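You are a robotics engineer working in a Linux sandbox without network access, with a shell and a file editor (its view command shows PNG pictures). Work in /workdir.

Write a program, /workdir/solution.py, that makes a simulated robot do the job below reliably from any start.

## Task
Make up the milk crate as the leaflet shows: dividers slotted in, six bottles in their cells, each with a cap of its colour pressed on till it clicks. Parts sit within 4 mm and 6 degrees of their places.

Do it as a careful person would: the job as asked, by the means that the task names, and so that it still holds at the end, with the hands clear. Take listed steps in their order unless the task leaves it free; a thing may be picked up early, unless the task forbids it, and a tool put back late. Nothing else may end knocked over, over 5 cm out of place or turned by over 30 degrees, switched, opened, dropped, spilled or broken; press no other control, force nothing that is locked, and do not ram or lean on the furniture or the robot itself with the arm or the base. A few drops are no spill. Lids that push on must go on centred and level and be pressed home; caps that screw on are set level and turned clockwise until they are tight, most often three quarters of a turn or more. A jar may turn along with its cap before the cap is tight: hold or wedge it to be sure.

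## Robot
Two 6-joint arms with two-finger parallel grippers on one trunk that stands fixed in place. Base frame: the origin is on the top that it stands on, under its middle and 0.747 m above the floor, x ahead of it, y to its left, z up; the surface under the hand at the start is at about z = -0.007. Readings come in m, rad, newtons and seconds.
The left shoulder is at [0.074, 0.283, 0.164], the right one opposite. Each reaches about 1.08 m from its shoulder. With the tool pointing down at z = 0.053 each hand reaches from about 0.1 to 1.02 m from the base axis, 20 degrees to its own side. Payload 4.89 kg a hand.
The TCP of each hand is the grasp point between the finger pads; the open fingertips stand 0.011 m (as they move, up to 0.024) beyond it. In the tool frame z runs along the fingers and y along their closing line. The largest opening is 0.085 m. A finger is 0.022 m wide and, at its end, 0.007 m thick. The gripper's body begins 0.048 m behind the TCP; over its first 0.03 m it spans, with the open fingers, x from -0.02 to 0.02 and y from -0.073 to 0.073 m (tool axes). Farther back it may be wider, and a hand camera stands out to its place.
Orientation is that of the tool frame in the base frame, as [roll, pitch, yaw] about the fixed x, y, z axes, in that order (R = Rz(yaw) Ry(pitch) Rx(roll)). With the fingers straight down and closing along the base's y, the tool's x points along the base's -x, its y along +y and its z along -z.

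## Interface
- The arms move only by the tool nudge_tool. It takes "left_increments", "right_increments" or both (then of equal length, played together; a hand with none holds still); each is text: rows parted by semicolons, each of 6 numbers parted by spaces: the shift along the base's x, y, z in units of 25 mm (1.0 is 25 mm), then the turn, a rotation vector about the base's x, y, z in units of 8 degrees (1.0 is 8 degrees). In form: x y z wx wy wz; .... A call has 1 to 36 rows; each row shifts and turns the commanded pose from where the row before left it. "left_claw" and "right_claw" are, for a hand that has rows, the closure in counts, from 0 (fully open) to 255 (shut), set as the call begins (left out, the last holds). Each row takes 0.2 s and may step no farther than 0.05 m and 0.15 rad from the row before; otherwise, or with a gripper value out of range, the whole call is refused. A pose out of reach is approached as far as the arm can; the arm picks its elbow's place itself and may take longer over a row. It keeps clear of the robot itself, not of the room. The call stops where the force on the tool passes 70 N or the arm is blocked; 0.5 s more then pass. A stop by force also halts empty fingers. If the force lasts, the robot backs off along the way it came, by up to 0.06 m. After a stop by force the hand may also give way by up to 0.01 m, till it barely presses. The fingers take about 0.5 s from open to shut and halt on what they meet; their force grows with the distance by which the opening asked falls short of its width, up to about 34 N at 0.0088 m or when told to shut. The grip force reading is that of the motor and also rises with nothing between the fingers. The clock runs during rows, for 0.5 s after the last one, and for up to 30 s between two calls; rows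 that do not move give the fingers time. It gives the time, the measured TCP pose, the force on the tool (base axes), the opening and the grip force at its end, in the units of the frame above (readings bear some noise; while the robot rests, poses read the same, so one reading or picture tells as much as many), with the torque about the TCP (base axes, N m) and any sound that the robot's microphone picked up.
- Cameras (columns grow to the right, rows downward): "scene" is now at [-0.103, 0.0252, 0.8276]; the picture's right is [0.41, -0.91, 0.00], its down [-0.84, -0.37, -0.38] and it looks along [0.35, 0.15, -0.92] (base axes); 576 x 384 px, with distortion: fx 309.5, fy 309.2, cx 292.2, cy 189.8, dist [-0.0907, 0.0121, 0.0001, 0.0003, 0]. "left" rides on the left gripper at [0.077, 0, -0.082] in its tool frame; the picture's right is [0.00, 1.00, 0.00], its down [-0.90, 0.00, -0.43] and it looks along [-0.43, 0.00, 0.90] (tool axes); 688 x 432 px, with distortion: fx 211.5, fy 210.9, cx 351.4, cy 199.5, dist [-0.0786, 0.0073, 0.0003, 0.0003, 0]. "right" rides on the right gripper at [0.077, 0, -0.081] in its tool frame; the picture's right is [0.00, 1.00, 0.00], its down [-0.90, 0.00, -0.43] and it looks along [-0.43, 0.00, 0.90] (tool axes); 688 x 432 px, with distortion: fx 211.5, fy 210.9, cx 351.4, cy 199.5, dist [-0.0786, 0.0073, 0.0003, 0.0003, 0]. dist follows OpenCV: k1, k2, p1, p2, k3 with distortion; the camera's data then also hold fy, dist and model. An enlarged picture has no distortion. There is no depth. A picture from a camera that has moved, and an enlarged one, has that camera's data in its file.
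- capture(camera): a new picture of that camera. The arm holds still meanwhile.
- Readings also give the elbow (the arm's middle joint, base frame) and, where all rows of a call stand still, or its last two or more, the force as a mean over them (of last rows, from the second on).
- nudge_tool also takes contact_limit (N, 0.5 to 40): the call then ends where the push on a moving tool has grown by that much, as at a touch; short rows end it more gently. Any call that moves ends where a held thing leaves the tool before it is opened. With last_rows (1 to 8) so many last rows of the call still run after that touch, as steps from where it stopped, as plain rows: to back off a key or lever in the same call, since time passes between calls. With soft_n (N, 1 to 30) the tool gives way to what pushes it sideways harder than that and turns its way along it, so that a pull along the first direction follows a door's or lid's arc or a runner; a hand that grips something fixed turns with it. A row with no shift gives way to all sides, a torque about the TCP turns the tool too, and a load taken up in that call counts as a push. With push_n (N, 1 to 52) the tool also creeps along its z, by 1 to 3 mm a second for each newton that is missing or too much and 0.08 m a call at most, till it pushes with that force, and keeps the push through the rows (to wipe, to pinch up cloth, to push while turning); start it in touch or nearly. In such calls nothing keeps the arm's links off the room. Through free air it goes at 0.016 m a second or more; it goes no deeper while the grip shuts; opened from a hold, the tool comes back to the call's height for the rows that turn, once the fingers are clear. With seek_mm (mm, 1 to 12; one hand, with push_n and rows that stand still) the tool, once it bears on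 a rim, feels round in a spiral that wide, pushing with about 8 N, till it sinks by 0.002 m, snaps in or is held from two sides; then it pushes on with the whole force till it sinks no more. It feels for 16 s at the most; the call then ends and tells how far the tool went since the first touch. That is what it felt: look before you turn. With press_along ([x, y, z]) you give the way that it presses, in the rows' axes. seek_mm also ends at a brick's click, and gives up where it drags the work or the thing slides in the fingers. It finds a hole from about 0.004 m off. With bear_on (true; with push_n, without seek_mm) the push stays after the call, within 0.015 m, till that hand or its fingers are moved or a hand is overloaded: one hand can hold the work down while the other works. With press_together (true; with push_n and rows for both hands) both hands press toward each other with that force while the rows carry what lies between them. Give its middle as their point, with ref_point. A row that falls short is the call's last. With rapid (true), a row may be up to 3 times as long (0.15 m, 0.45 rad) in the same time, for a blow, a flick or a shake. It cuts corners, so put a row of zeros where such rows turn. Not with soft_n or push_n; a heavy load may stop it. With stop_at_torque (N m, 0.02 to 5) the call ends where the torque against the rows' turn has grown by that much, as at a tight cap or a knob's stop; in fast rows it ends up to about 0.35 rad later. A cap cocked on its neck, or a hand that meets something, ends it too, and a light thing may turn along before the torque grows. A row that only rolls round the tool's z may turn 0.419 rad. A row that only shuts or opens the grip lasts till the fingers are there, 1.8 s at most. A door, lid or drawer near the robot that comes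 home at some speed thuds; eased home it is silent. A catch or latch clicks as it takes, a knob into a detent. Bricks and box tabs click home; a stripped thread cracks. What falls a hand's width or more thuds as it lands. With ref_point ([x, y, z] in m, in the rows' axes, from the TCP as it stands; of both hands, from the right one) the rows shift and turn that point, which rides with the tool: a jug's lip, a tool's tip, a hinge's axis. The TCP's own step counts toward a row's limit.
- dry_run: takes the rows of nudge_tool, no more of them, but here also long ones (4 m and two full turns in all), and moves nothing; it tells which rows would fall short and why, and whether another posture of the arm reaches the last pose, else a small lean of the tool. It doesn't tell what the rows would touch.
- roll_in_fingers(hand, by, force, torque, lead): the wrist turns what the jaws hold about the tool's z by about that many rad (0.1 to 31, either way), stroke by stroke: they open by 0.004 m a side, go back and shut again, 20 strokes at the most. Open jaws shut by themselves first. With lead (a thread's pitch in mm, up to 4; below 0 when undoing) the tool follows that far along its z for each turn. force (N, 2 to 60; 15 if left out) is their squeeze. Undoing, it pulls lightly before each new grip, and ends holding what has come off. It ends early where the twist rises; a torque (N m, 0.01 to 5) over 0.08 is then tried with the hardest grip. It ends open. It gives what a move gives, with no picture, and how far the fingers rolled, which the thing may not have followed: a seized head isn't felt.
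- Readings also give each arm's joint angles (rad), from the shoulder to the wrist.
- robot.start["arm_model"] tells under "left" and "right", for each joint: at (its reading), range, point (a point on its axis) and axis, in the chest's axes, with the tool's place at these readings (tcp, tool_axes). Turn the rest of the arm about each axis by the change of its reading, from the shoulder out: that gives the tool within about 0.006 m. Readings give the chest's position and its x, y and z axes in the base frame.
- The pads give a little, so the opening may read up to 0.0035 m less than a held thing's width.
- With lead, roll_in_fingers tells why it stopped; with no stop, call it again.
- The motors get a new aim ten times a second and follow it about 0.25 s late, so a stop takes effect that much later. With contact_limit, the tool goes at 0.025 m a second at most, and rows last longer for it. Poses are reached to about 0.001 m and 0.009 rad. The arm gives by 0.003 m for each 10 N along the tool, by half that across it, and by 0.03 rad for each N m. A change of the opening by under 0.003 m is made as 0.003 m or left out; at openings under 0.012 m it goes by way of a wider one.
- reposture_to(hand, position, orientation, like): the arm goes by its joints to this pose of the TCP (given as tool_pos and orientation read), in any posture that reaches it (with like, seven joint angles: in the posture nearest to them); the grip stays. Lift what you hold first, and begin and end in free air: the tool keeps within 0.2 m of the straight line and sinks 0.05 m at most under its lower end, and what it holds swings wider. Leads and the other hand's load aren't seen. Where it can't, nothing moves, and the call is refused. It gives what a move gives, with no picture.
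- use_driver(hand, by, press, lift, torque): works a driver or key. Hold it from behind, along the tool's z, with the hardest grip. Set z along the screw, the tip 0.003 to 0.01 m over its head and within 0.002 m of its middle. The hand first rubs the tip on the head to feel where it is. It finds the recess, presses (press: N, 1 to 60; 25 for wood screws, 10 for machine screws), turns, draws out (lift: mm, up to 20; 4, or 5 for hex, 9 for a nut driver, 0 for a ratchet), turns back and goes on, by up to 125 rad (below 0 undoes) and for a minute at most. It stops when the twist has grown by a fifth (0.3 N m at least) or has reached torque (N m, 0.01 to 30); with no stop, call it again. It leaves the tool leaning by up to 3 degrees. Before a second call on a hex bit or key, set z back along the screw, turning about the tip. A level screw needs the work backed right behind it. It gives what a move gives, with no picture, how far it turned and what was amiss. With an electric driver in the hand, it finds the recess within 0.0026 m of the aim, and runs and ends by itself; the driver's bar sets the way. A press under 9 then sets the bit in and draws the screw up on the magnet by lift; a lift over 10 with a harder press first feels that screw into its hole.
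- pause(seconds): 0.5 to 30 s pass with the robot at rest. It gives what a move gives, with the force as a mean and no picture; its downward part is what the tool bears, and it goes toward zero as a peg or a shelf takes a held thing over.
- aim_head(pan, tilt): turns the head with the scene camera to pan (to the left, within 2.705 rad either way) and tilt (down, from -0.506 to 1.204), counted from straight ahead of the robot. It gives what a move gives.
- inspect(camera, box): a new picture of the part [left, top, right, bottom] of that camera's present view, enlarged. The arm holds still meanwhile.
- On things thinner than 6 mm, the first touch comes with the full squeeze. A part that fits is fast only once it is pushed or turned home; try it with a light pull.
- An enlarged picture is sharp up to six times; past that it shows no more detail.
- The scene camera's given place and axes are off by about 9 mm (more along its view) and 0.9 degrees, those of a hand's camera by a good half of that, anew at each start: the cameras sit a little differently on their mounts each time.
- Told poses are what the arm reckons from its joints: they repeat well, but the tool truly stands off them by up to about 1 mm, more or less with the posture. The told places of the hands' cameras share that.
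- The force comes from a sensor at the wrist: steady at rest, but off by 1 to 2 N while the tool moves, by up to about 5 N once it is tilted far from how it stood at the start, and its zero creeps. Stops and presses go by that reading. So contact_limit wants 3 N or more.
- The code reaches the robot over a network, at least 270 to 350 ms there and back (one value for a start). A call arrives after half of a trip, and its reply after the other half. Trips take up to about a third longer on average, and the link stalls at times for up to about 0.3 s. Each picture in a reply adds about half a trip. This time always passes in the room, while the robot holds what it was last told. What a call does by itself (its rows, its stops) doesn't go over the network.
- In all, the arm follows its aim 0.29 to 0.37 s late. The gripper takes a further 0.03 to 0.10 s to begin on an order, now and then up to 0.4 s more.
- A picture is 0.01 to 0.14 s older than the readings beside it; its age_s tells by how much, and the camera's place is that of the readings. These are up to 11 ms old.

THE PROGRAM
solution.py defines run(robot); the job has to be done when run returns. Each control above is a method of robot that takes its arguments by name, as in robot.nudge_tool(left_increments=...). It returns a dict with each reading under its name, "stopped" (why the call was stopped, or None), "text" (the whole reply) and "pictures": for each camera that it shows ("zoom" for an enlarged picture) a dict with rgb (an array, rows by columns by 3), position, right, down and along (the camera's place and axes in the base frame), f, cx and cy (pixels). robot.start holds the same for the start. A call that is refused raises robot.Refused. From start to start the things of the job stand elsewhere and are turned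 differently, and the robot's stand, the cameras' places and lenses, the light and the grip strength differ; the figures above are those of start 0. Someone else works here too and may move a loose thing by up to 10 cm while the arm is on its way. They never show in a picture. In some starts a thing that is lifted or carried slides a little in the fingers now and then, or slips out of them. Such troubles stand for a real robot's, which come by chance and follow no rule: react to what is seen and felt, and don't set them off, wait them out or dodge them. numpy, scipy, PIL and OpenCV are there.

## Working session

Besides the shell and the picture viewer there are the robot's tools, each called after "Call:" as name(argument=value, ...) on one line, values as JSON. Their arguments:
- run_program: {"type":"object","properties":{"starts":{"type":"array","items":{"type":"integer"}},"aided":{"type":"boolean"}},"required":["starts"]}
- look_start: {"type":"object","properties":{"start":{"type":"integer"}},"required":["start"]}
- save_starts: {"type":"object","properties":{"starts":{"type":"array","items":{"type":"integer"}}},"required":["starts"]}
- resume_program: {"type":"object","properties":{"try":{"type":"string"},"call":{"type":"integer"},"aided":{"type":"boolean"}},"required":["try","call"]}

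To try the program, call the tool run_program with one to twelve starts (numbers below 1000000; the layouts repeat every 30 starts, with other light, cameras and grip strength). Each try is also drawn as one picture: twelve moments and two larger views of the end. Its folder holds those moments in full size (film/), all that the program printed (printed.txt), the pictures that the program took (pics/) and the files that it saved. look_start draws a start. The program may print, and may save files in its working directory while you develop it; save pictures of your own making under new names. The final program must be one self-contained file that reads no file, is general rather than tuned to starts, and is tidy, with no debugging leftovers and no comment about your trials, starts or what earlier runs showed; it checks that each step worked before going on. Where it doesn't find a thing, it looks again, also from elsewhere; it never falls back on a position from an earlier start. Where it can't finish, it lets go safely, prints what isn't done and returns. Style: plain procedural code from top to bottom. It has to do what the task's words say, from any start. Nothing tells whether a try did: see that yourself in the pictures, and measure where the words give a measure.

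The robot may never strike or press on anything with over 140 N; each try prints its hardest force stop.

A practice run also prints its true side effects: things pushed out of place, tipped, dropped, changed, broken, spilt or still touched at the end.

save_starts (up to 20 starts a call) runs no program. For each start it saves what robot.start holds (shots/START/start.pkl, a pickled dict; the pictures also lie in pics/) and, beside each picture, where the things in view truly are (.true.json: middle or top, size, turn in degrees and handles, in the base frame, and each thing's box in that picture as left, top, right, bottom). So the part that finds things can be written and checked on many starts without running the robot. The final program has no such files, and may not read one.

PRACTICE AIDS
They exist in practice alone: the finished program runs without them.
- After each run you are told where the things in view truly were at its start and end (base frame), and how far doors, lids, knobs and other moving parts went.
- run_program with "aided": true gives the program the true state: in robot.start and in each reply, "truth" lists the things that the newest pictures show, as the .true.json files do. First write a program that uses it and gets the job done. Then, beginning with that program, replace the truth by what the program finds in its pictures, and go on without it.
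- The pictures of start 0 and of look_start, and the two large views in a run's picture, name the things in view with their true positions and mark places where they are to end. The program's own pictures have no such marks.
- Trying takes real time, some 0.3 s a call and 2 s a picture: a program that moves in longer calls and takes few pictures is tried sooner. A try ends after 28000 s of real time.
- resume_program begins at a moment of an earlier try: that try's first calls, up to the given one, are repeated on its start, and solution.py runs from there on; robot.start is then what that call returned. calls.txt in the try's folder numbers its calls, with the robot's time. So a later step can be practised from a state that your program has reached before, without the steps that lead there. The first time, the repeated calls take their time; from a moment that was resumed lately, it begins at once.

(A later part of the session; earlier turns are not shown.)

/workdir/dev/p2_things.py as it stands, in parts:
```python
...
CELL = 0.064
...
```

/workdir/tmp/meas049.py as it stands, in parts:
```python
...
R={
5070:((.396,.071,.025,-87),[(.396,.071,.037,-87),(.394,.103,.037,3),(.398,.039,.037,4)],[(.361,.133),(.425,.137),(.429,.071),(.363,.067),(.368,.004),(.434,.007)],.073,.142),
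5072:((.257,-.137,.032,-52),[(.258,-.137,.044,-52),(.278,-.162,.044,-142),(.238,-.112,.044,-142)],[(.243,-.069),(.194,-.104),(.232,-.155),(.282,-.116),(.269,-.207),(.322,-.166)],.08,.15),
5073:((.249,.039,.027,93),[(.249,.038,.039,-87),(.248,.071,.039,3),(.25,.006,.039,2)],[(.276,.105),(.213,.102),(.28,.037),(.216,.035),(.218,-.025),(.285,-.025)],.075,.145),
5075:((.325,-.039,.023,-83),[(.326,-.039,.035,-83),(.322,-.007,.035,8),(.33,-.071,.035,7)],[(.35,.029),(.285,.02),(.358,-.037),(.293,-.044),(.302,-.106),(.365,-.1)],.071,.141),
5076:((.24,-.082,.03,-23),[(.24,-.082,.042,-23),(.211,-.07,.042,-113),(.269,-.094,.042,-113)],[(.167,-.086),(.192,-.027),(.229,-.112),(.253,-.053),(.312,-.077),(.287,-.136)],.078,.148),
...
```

View /workdir/runs/049_start5073/film.png

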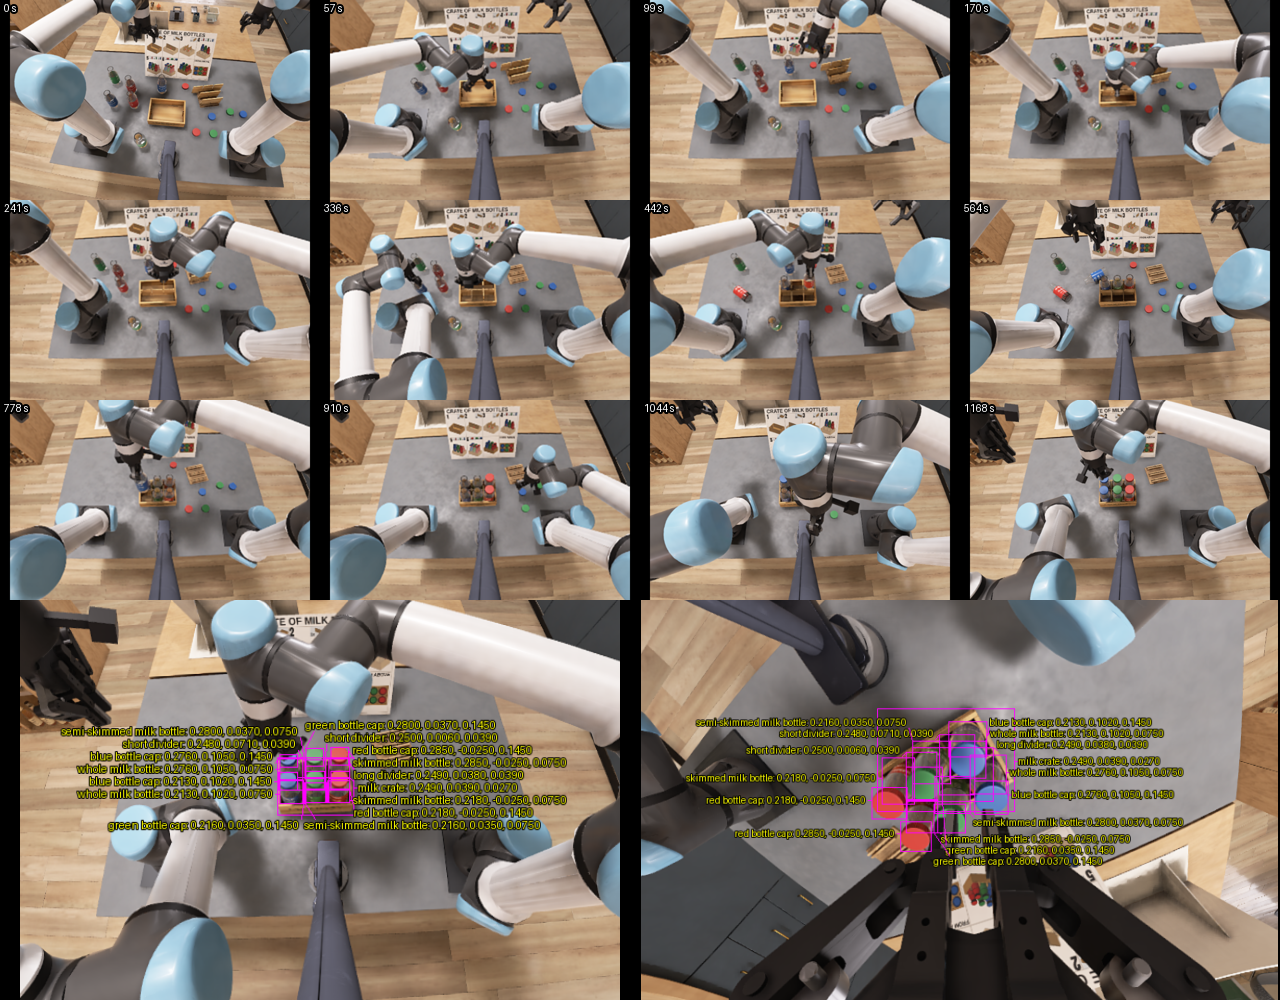

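```bash
cd /workdir && cat >> tmp/meas049.py <<'E'
print()
for s,(c,d,b,zb,zc) in R.items():
    a=np.radians(c[3]); M=np.array([[np.cos(a),np.sin(a)],[-np.sin(a),np.cos(a)]])
    mid=np.mean([c[:2],d[0][:2],np.mean([d[1][:2],d[2][:2]],0)],0)
    L=[M@(np.array(p)-mid) for p in b]
    E=[l-[round(l[0]/CELL)*CELL,np.sign(l[1])*CELL/2] for l in L]
    print(s,c[3],'base frame mm:',' '.join('(%4.1f %4.1f)'%tuple(1e3*M.T@e) for e in E),' max %.1f'%max(1e3*np.linalg.norm(e) for e in E))
E
python tmp/meas049.py | tail -11
```

```text
5070 -87 base frame mm: ( 0.3 -0.2) ( 0.4  0.4) ( 1.0 -1.7) (-1.0 -2.3) ( 0.6 -1.4) ( 2.7 -1.8)  max 3.2
5072 -52 base frame mm: (-0.5 -2.1) ( 1.0  2.3) (-0.5  1.7) (-0.9  1.3) (-2.9  0.1) (-0.3  1.7)  max 2.9
5073 93 base frame mm: (-1.6  0.9) (-0.7  1.3) (-1.0 -3.2) (-1.0 -1.8) (-2.4  2.1) ( 0.7 -1.3)  max 3.3
5075 -83 base frame mm: ( 0.4  0.6) (-1.1 -0.6) ( 0.6 -1.9) (-0.9 -1.1) ( 0.3  0.4) (-0.2 -1.4)  max 2.0
5076 -23 base frame mm: (-1.6  0.4) (-1.6  0.5) ( 1.5 -0.5) ( 0.5 -0.5) ( 0.6  0.6) ( 0.6  0.5)  max 1.7
5077 -169 base frame mm: ( 0.3  0.4) ( 0.1  0.2) ( 1.1  1.6) (-0.1  1.4) ( 0.9  2.8) ( 0.7  1.6)  max 3.0
5078 -66 base frame mm: ( 0.8 -1.5) (-0.7  0.5) ( 1.2 -2.0) ( 1.8 -2.0) (-1.3 -2.5) ( 0.2 -1.5)  max 2.8
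5079 -77 base frame mm: (-2.3 -0.2) (-1.6  0.4) (-0.0 -2.2) ( 0.3 -1.8) (-1.1 -1.4) ( 0.6  0.2)  max 2.3
5081 -69 base frame mm: ( 0.6  0.8) ( 0.3 -0.3) (-0.6 -0.5) (-1.4  1.5) (-1.3 -1.7) (-1.6  0.2)  max 2.2
5082 -88 base frame mm: ( 0.0 -0.2) ( 0.1 -0.4) ( 0.9 -1.5) (-0.2  0.8) (-0.4  0.5) (-1.4 -0.3)  max 1.7
5083 28 base frame mm: ( 0.5 -1.8) (-0.5 -0.3) (-0.0 -0.7) (-1.0 -1.3) (-0.5 -0.2) ( 0.5 -1.7)  max 1.9
```

```bash
cd /workdir && sed -n 1254,1562p solution.py
```

```text
def calibrate_hand(job, hand):
    """Takes the close-ups of the crate that tell how this hand's camera sits. Returns the wide views from there."""
    crate, views, close_ups = known(job, "crate"), [], []
    top = in_base(crate, CRATE[2] * UP)
    swing = inverse(hand, top, tool_axes(np.pi))[0]
    for spin, tilt, distance in CLOSE_UPS:
        axes = tool_axes(np.pi + MIRROR[hand][1] * (swing + spin), tilt)
        if any(travel(job, hand, top - (distance + more) * axes[:, 2], axes, FULL_GAP) for more in (0, 0.04, 0.08)):
            views.append(look(job, hand))
            close_ups.append(look_closely(job, views[-1], [crate]))
    if close_ups and calibrate(job, close_ups, crate, 0.0005 if job.calibrated else 0.01):
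        job.calibrated.append(hand)
        for thing in job.things:
            if crate is not thing and crate is not thing.home:
                thing.position = thing.position + (crate.position[2] - job.table) * UP
        job.table = crate.position[2]
    return views


def survey(job):
    """Finds all things roughly, calibrates the hands' cameras, and then finds them anew in all that was seen."""
    job.reading = job.robot.aim_head(pan=0.0, tilt=1.2)
    views = search(job, 0.25)
    rack = known(job, "rack")
    if known(job, "crate") and rack:
        for hand in HANDS:
            views += calibrate_hand(job, hand)
        settle(job, views, unexplained(job, views, "wood", rack), rack)
        job.things = [thing for thing in job.things if thing.colour not in COLUMNS]
        if not take_stock(job, views, 0.35):
            search(job)


# ---------------------------------------------------------------- taking and setting
# A place is a pose in the frame of its home, the crate or the rack; without a home it is a pose on the table.

CAP_SEAT = 0.136  # the foot of a cap that is home, over the foot of its bottle
PRESS_GAP = 0.016
# Heights over its seat at which a thing meets the first and the last edge, and under which it counts as in.
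ENTRY = {"cap": (0.01, 0.01, 0.0055), "bottle": (0.074, 0.058, 0.015)}


def occupant(job, kind, position):
    """The thing of this kind that has been set in the crate there."""
    return next((thing for thing in job.things if thing.kind == kind and thing.done and
                 np.linalg.norm((thing.position - position)[:2]) < 0.025), None)


def goal_of(job, place):
    """The place in the base frame. A cap's place follows its bottle."""
    if place.home is None:
        return place
    home = place.home
    goal = new_thing(place.kind, in_base(home, place.position), home.axes @ place.axes, place.colour, home)
    bottle = occupant(job, "bottle", goal.position)
    if place.kind == "cap" and bottle:
        goal.position = bottle.position + CAP_SEAT * UP
    return goal


def place_of(thing):
    frame = thing.home or new_thing("table", np.zeros(3))
    return new_thing(thing.kind, (thing.position - frame.position) @ frame.axes, frame.axes.T @ thing.axes,
                     thing.colour, thing.home)


def nearest_pose(job, hand, goal, hold):
    """The tool pose, nearest to the present one, at which a thing that is held so has the goal's pose."""
    spin = yaw_of(goal.axes.T @ job.aim[hand][1] @ hold.axes)
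    axes = goal.axes @ turn((np.pi * round(spin / np.pi) if goal.kind in BOARDS else spin) * UP) @ hold.axes.T
    return goal.position - axes @ hold.position, axes


def is_holding(job, hand):
    width = job.held[hand].hold.width
    return abs(finger_gap(job, hand) - width) < min(0.005, 0.6 * width)


def feel(job, hand, position, step, force=4):
    """Goes to the position or till something is touched. Tells how far short of it the tool stays."""
    arrived = glide(job, hand, position, step=step, contact_limit=force)
    return 0.0 if arrived else np.linalg.norm(job.aim[hand][0] - position)


def note_rack(job):
    rack = known(job, "rack")
    job.outlines["rack"] = rack_outline([(thing.kind, place_of(thing).position[1])
                                         for thing in job.things if thing.home is rack])


def lose(job, thing):
    """Gives up what was known of a thing's pose, and looks round."""
    job.things = without(job.things, thing)
    if thing.kind in BOARDS:
        job.things.append(new_thing(thing.kind, np.r_[middle_of(thing)[:2], job.table], ON_ITS_SIDE))
        note_rack(job)
    search(job)


def close_in(job, grip):
    """Brings the open hand over the thing, looking till it is sure of it. Returns the position to grip at, or None."""
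    hand, thing = grip.hand, grip.thing
    if is_fallen_board(thing):
        return grip.position if glide(job, hand, grip.position - HOVER * grip.axes[:, 2], grip.axes) else None
    planned = middle_of(thing)
    for looks in range(5):
        before, views = middle_of(thing), [look(job, hand)]
        keep_track(job, views)
        if not measure(job, views, thing.home if thing.kind in BOARDS else thing):
            lose(job, thing)
            return None
        if is_lying_bottle(thing) and swap_ends(job, views, thing):
            break
        position, axes = nearest_pose(job, hand, thing, grip.hold)
        room = clearance(job, hand, position[None], axes, hand_balls(grip.opening), obstacles(job, thing, thing.home))
        if (room[0] < 0.001 or np.linalg.norm(middle_of(thing) - planned) > 0.015 or
                not glide(job, hand, position - HOVER * axes[:, 2], axes)):
            break
        if looks and np.linalg.norm(middle_of(thing) - before) < 0.003:
            return position
    rise(job, hand, grip.lookout[2])
    return None


def pinch(job, grip, position):
    """Goes on to the position and shuts the fingers. If they don't close on the thing, they open and come back."""
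    hand, start = grip.hand, job.aim[grip.hand][0]
    job.held[hand] = grip
    if feel(job, hand, position, 0.005) < 0.004:
        set_fingers(job, hand, grip.hold.width - 0.014, 3)
    if not is_holding(job, hand):
        job.held[hand] = None
        set_fingers(job, hand, grip.opening)
        glide(job, hand, start)
    return job.held[hand] is not None


def take(job, grip):
    """Goes to the thing and grips it. Tells whether the fingers closed on it."""
    hand, position = grip.hand, None
    if travel(job, hand, grip.lookout, grip.axes, grip.opening, [grip.position, grip.onward]):
        position = close_in(job, grip)
    if position is not None and pinch(job, grip, position):
        job.things, grip.thing.home = without(job.things, grip.thing), None
        note_rack(job)
        return True
    if position is not None:
        rise(job, hand, grip.lookout[2])
        lose(job, grip.thing)
    job.snags[hand].append(inverse(hand, grip.position, grip.axes))
    return False


def hand_over(job, grip):
    """Passes a divider from a makeshift hold to the other hand, which takes it rightly. Tells whether that worked."""
    giver, taker = grip.hand, OTHER[grip.hand]
    for position, axes, second in meetings(job, grip, joints_of(job, giver))[:6]:
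        if not is_holding(job, giver) or not travel(job, giver, position, axes):
            continue
        ready = inverse(taker, second.position - STAND_OFF * second.axes[:, 2], second.axes)
        route = find_route(job, taker, joints_of(job, taker), ready, riding_balls(job, taker, second.opening),
                           solids_of(job.things + [held_thing(job, giver)]), joints_of(job, giver))
        if route is not None and follow(job, taker, route, second.opening) and pinch(job, second, second.position):
            job.held[giver] = None
            set_fingers(job, giver, grip.opening)
            glide(job, giver, position - STAND_OFF * axes[:, 2], step=0.02)
            return True
    return False


def measure_hold(job, view, grip):
    """Fits where a cap or a bottle's neck lies between the fingers: it may have slid there."""
    thing, (position, axes) = held_thing(job, grip.hand), tool_pose(job, grip.hand)
    cues = [([view], [field(job, view, name)], edges) for name, edges in landmarks(job, thing).items()]
    score, pose = refine(job, cues, (thing.position, thing.axes), [0.003, 0.0007, 0.003, 0, 0.025, 0],
                         (0.008, 0.0015), axes)
    if score > 0.3:
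        grip.hold.position, grip.hold.axes = (pose[0] - position) @ axes * [1, 0, 1], axes.T @ pose[1]


def square_up(job, hand, seat):
    """Pushes a held divider's foot on a wall of the crate. That levels it in the fingers and tells how low it hangs."""
    crate, axes = known(job, "crate"), job.aim[hand][1]
    across = axes[:, 1]
    middle = seat + across * (across @ (crate.position - seat)) + (CRATE[2] - WALL) * UP
    walls = middle + np.outer([-1, 1], across * (np.abs(across @ crate.axes).round() @ (CRATE - 0.007) / 2))
    room = clearance(job, hand, walls, axes, hand_balls(0.004), obstacles(job, job.held[hand].thing, crate))
    wall = walls[np.argmax(np.minimum(room, 0.02) - 0.01 * np.linalg.norm(walls - seat, axis=1))]
    if room.max() > 0.003 and travel(job, hand, wall + 0.05 * UP, axes, then=[wall]):
        feel(job, hand, wall + 0.004 * UP, 0.005)
        feel(job, hand, job.aim[hand][0] - 0.016 * UP, 0.0015, 19)
        sag = (tool_pose(job, hand)[0][2] - wall[2]) * UP
        glide(job, hand, wall + sag + 0.032 * UP)
        return seat + sag
    return seat


def strain(job, hand):
    """The upward push on a held divider, and the torque about its middle: above zero where its x end is pushed up."""
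    push, torque = job.reading[hand + "_force"][2], job.reading[hand + "_torque"]
    return np.array([push, np.cross(UP, torque) @ job.aim[hand][1][:, 0] - push * job.held[hand].hold.position[0]])


def slot_in(job, hand, seat):
    """Feels the held divider into its seat, and steps along where an end lands on the rim. Tells whether it is in."""
    hold, axes, rim, free = job.held[hand].hold, job.aim[hand][1], CRATE[2] - WALL, []
    if not glide(job, hand, seat + 0.09 * UP, step=0.02):
        return False
    for height in (0.02, 0.004):
        feel(job, hand, seat + (rim + height) * UP, 0.004)
        free.append(strain(job, hand))
    edge = rim
    for _ in range(8):
        stopped = feel(job, hand, seat + (edge - 0.004) * UP, 0.0006)
        height = job.aim[hand][0][2] - seat[2]
        if stopped:
            glide(job, hand, job.aim[hand][0] - 0.0012 * UP)
        # It may swing in the fingers under a push that is too light to stop the arm.
        push, torque = strain(job, hand) - np.mean(free, 0)
        if not stopped and abs(torque) + 0.05 * push < 0.18:
            return feel(job, hand, seat - 0.005 * UP, 0.0036) < 0.02 and is_holding(job, hand)
        above, step = seat + (height + 0.003) * UP, np.array([0.0016 * np.sign(torque), 0.0, 0.0])
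        seat, hold.position, edge = seat - axes @ step, hold.position + step, min(height, rim)
        if edge < rim - 0.0025:  # it has to be levelled again
            break
        play(job, hand, [above, above, above - axes @ step], [axes] * 3)
    return False


def lower(job, hand, seat):
    """Feels the held bottle or cap into its seat, stepping aside where it meets an edge. Tells whether it is in."""
    kind, axes, position = job.held[hand].thing.kind, job.aim[hand][1], seat
    edge, last_edge, slack = ENTRY[kind]
    if not glide(job, hand, seat + (edge + 0.018) * UP, step=0.02):
        return False
    for attempt in range(8):
        near, past = edge + 0.004, min(edge, last_edge) - 0.004
        for height, step in ((near, 0.004), (past, (near - past) / 14), (0.007, 0.0036), (-0.005, 0.0007)):
            if job.aim[hand][0][2] > seat[2] + height and feel(job, hand, position + height * UP, step):
                break
        edge = job.aim[hand][0][2] - seat[2]
        if edge < slack or not is_holding(job, hand):
            return is_holding(job, hand)
        if edge < last_edge - 0.018:
            break
        position = seat + (0.002 + 0.0003 * attempt) * heading(yaw_of(axes) + attempt * 0.8 * np.pi)
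        above = job.aim[hand][0] + 0.003 * UP
        play(job, hand, [above, above, np.r_[position[:2], above[2]]], [axes] * 3)
    return False


def release(job, hand, goal):
    grip, job.held[hand] = job.held[hand], None
    set_fingers(job, hand, grip.hold.width + 0.011)
    if goal.kind == "short divider" and goal.home is known(job, "crate"):
        # It swings freely about the long one, so the fingers come near again to comb it straight.
        set_fingers(job, hand, grip.hold.width + 0.0025)
    grip.thing.position, grip.thing.axes, grip.thing.home = goal.position, goal.axes, goal.home
    job.things.append(grip.thing)
    note_rack(job)
    glide(job, hand, job.aim[hand][0] + 0.04 * UP, step=0.012)
    rise(job, hand, max(job.aim[hand][0][2] + 0.03, job.table + CRUISE))


def sight(job, hand, goal):
    """Looks at the held thing and at what it goes into or onto. Tells whether that was found."""
    grip, view = job.held[hand], look(job, hand)
    keep_track(job, [view])
    support = goal.kind == "cap" and occupant(job, "bottle", goal.position) or goal.home
    view = look_closely(job, view, [grip.thing, support or goal])
    if grip.hold.width in (WIDTH["bottle"], WIDTH["cap"]):
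        measure_hold(job, view, grip)
    return not support or measure(job, [view], support)


def put(job, hand, place):
    """Carries the held thing to the place, sets it there and lets go. Tells whether that worked."""
    grip = job.held[hand]
    for _ in range(6 if place.kind in BOARDS else 3):
        goal = goal_of(job, place)
        if not any(is_holding(job, hand) and travel(job, hand, over, axes, then=[position])
                   for position, axes, over in settings(job, grip, goal, joints_of(job, hand))[:8]):
            return False
        if not sight(job, hand, goal):
            search(job)
        elif np.linalg.norm(goal_of(job, place).position - goal.position) < 0.015:
            goal, height = goal_of(job, place), job.aim[hand][0][2]
            position, axes = nearest_pose(job, hand, goal, grip.hold)
            if not glide(job, hand, np.r_[position[:2], height], axes):
                return False
            if place.kind not in BOARDS:
                is_in = lower(job, hand, position)
            elif place.home is known(job, "crate"):
                is_in = slot_in(job, hand, square_up(job, hand, position))
            else:
                is_in = slot_in(job, hand, position)
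            if is_in or place.home and not is_holding(job, hand):  # what slips out here falls into its place
                release(job, hand, goal)
                return True
            job.snags[hand].append(joints_of(job, hand))
            rise(job, hand, height)
    return False


def let_go(job, hand):
    """Empties the hand: if it still holds its thing, that is set down on whatever is below. Returns the thing."""
    if is_holding(job, hand):
        feel(job, hand, np.r_[job.aim[hand][0][:2], job.table + 0.02], 0.005)
    set_fingers(job, hand, job.held[hand].opening)
```

```bash
cd /workdir && sed -n 120,150p solution.py; cat tmp/mont.py; for p in "048_start5061 380 396" "049_start5070 40 62" "049_start5073 196 208" "049_start5073 266 302" "049_start5073 536 550"; do set -- $p; echo $1; ls runs/$1/pics | awk -F_ -v a=$2 -v b=$3 '$1+0>=a && $1+0<=b' | tr '\n' ' '; echo; done
```

```text
    return np.linalg.norm(offset - share[..., None] * along, axis=-1)


# ---------------------------------------------------------------- the things of the job
# A thing is a record with a kind, a colour and a pose. Its frame lies in the middle of its foot, z up, x along it.

CRATE = np.array([0.204, 0.14, 0.066])
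WALL = 0.008  # the crate's walls and floor, and the rack's floor
CELL = 0.064
BOARDS = {"long divider": np.array([0.186, 0.004, 0.074]), "short divider": np.array([0.122, 0.004, 0.074])}
RACK_PITCH = 0.045
BOTTLE_RADIUS, BOTTLE_HEIGHT, NECK_RADIUS = 0.028, 0.146, 0.018
CAP_RADIUS, CAP_HEIGHT = 0.022, 0.014
LEVEL, ON_ITS_SIDE, UPSIDE_DOWN = turn(np.outer([0, np.pi / 2, np.pi], [1, 0, 0]))
HALF_CIRCLE = turn(np.outer(np.arange(12) * np.pi / 12, UP))


def block(size, foot=0.0, ahead=0.0):
    return False, np.array([0.0, ahead, foot + size[2] / 2]), LEVEL, np.array(size) / 2


def drum(radius, foot, top):
    return True, np.array([0.0, 0.0, (foot + top) / 2]), LEVEL, np.array([radius, radius, (top - foot) / 2])


def sheet(width, length, across, up):
    """A patch of the leaflet, which leans back from its foot line."""
    axes = turn([np.pi / 3, 0.0, 0.0])
    return False, axes @ [across, up, 0.0], axes, np.array([width, length, 0.002]) / 2


import sys
from PIL import Image, ImageDraw
def mont(files, cols, out, scale=1.0, labels=None):
    ims=[Image.open(f).convert('RGB') if isinstance(f,str) else Image.fromarray(f) for f in files]
    w=max(i.width for i in ims); h=max(i.height for i in ims)
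    w=int(w*scale);h=int(h*scale)
    rows=(len(ims)+cols-1)//cols
    M=Image.new('RGB',(w*cols,h*rows))
    for k,i in enumerate(ims):
        i=i.resize((int(i.width*scale),int(i.height*scale)),Image.LANCZOS)
        if labels: ImageDraw.Draw(i).text((3,3),str(labels[k]),fill=(255,255,0))
        M.paste(i,((k%cols)*w,(k//cols)*h))
    M.save(out)
if __name__=='__main__':
    mont(sys.argv[4:],int(sys.argv[1]),sys.argv[2],float(sys.argv[3]),sys.argv[4:])
048_start5061
387_left.json 387_left.png 395_left.json 395_left.png 
049_start5070
041_left.json 041_left.png 042_zoom.json 042_zoom.png 046_right.json 046_right.png 047_zoom.json 047_zoom.png 050_right.json 050_right.png 051_zoom.json 051_zoom.png 053_right.json 053_right.png 054_zoom.json 054_zoom.png 057_right.json 057_right.png 058_zoom.json 058_zoom.png 060_right.json 060_right.png 061_zoom.json 061_zoom.png 
049_start5073
196_left.json 196_left.png 198_left.json 198_left.png 207_left.json 207_left.png 208_zoom.json 208_zoom.png 
049_start5073
270_left.json 270_left.png 271_zoom.json 271_zoom.png 273_left.json 273_left.png 275_left.json 275_left.png 283_left.json 283_left.png 284_zoom.json 284_zoom.png 295_left.json 295_left.png 296_zoom.json 296_zoom.png 298_left.json 298_left.png 300_left.json 300_left.png 
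049_start5073
544_right.json 544_right.png 
```

```bash
cd /workdir && for d in 048_start5061 049_start5070 049_start5073; do echo $d; ls runs/$d/pics/*.png | xargs -n1 basename | sed 's/.png//' | tr '\n' ' ' | grep -oP '(\S+ ){0,6}\d+_scene (\S+ ){0,3}'; done
```

```text
048_start5061
000_left 000_right 000_scene 007_scene 008_left 009_right 011_left 
397_left 405_left 406_zoom 416_left 424_left 426_left 436_scene 437_left 438_right 440_left 
049_start5070
000_left 000_right 000_scene 007_scene 008_left 009_right 011_left 
057_right 058_zoom 060_right 061_zoom 064_right 065_zoom 070_scene 071_left 072_right 074_left 
049_start5073
000_left 000_right 000_scene 007_scene 008_left 009_right 011_left 
207_left 208_zoom 219_left 220_zoom 223_left 225_left 236_scene 237_left 238_right 240_left 
283_left 284_zoom 295_left 296_zoom 298_left 300_left 311_scene 312_left 313_right 315_left 
317_left 319_right 321_right 323_left 325_left 337_scene 338_left 339_right 341_left 
554_right 561_right 562_zoom 572_right 581_left 583_left 595_scene 596_left 597_right 599_left 
```

```bash
cd /workdir/runs && python ../tmp/mont.py 4 ../tmp/rec.png 0.55 048_start5061/pics/{424_left,426_left,436_scene,437_left}.png 049_start5070/pics/{060_right,064_right,070_scene,072_right}.png 049_start5073/pics/{225_left,236_scene,311_scene,337_scene}.png 049_start5073/pics/{581_left,583_left,595_scene,596_left}.png
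```

```text
(no output)
```

View /workdir/tmp/rec.png

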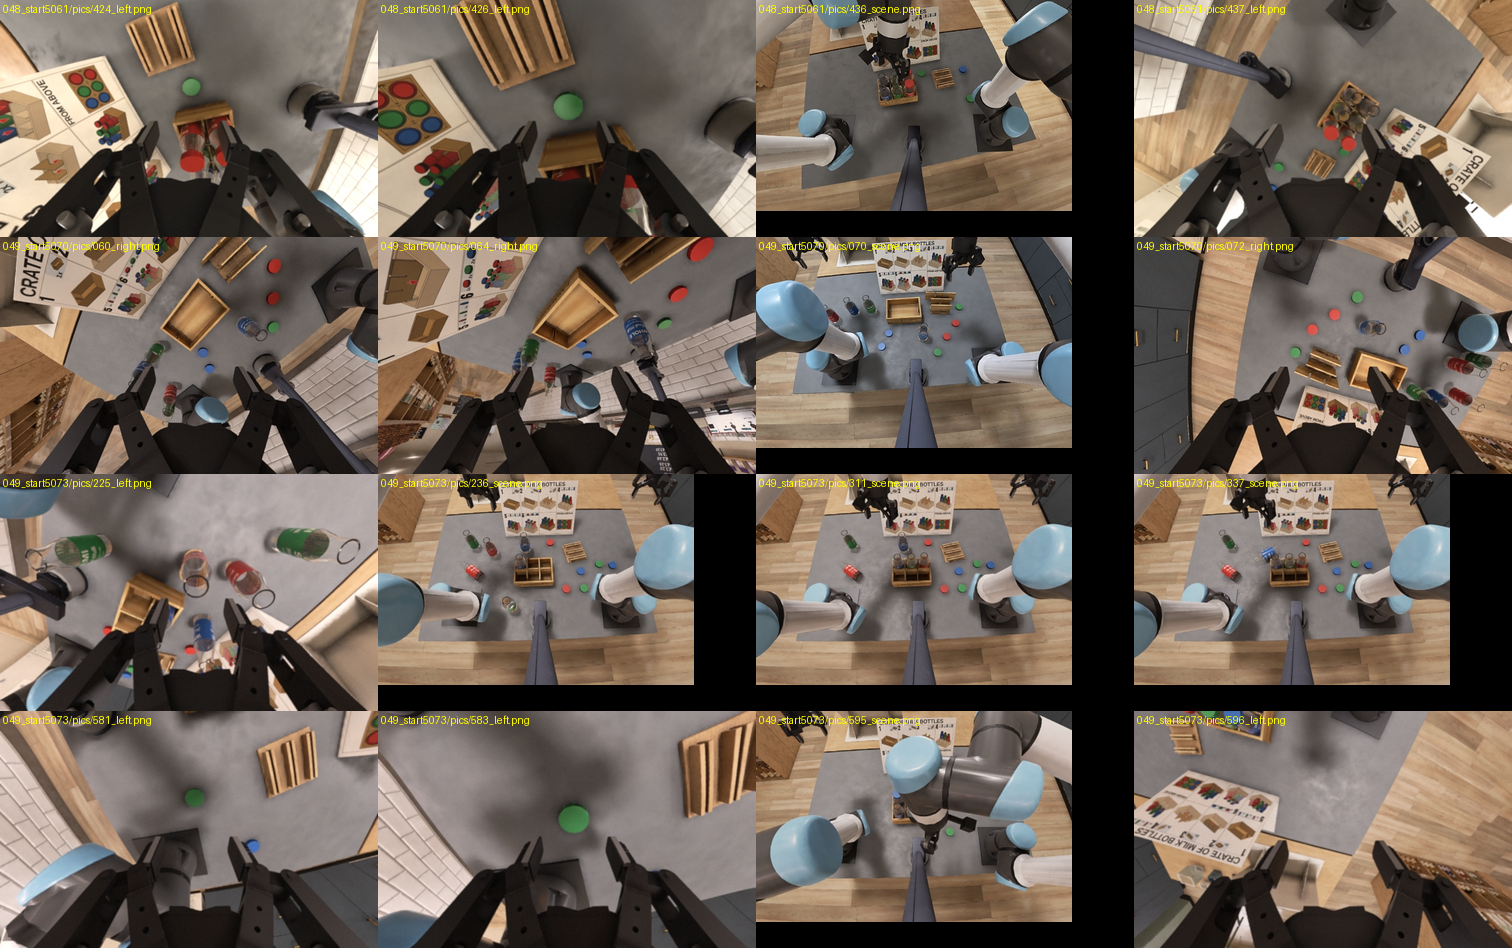

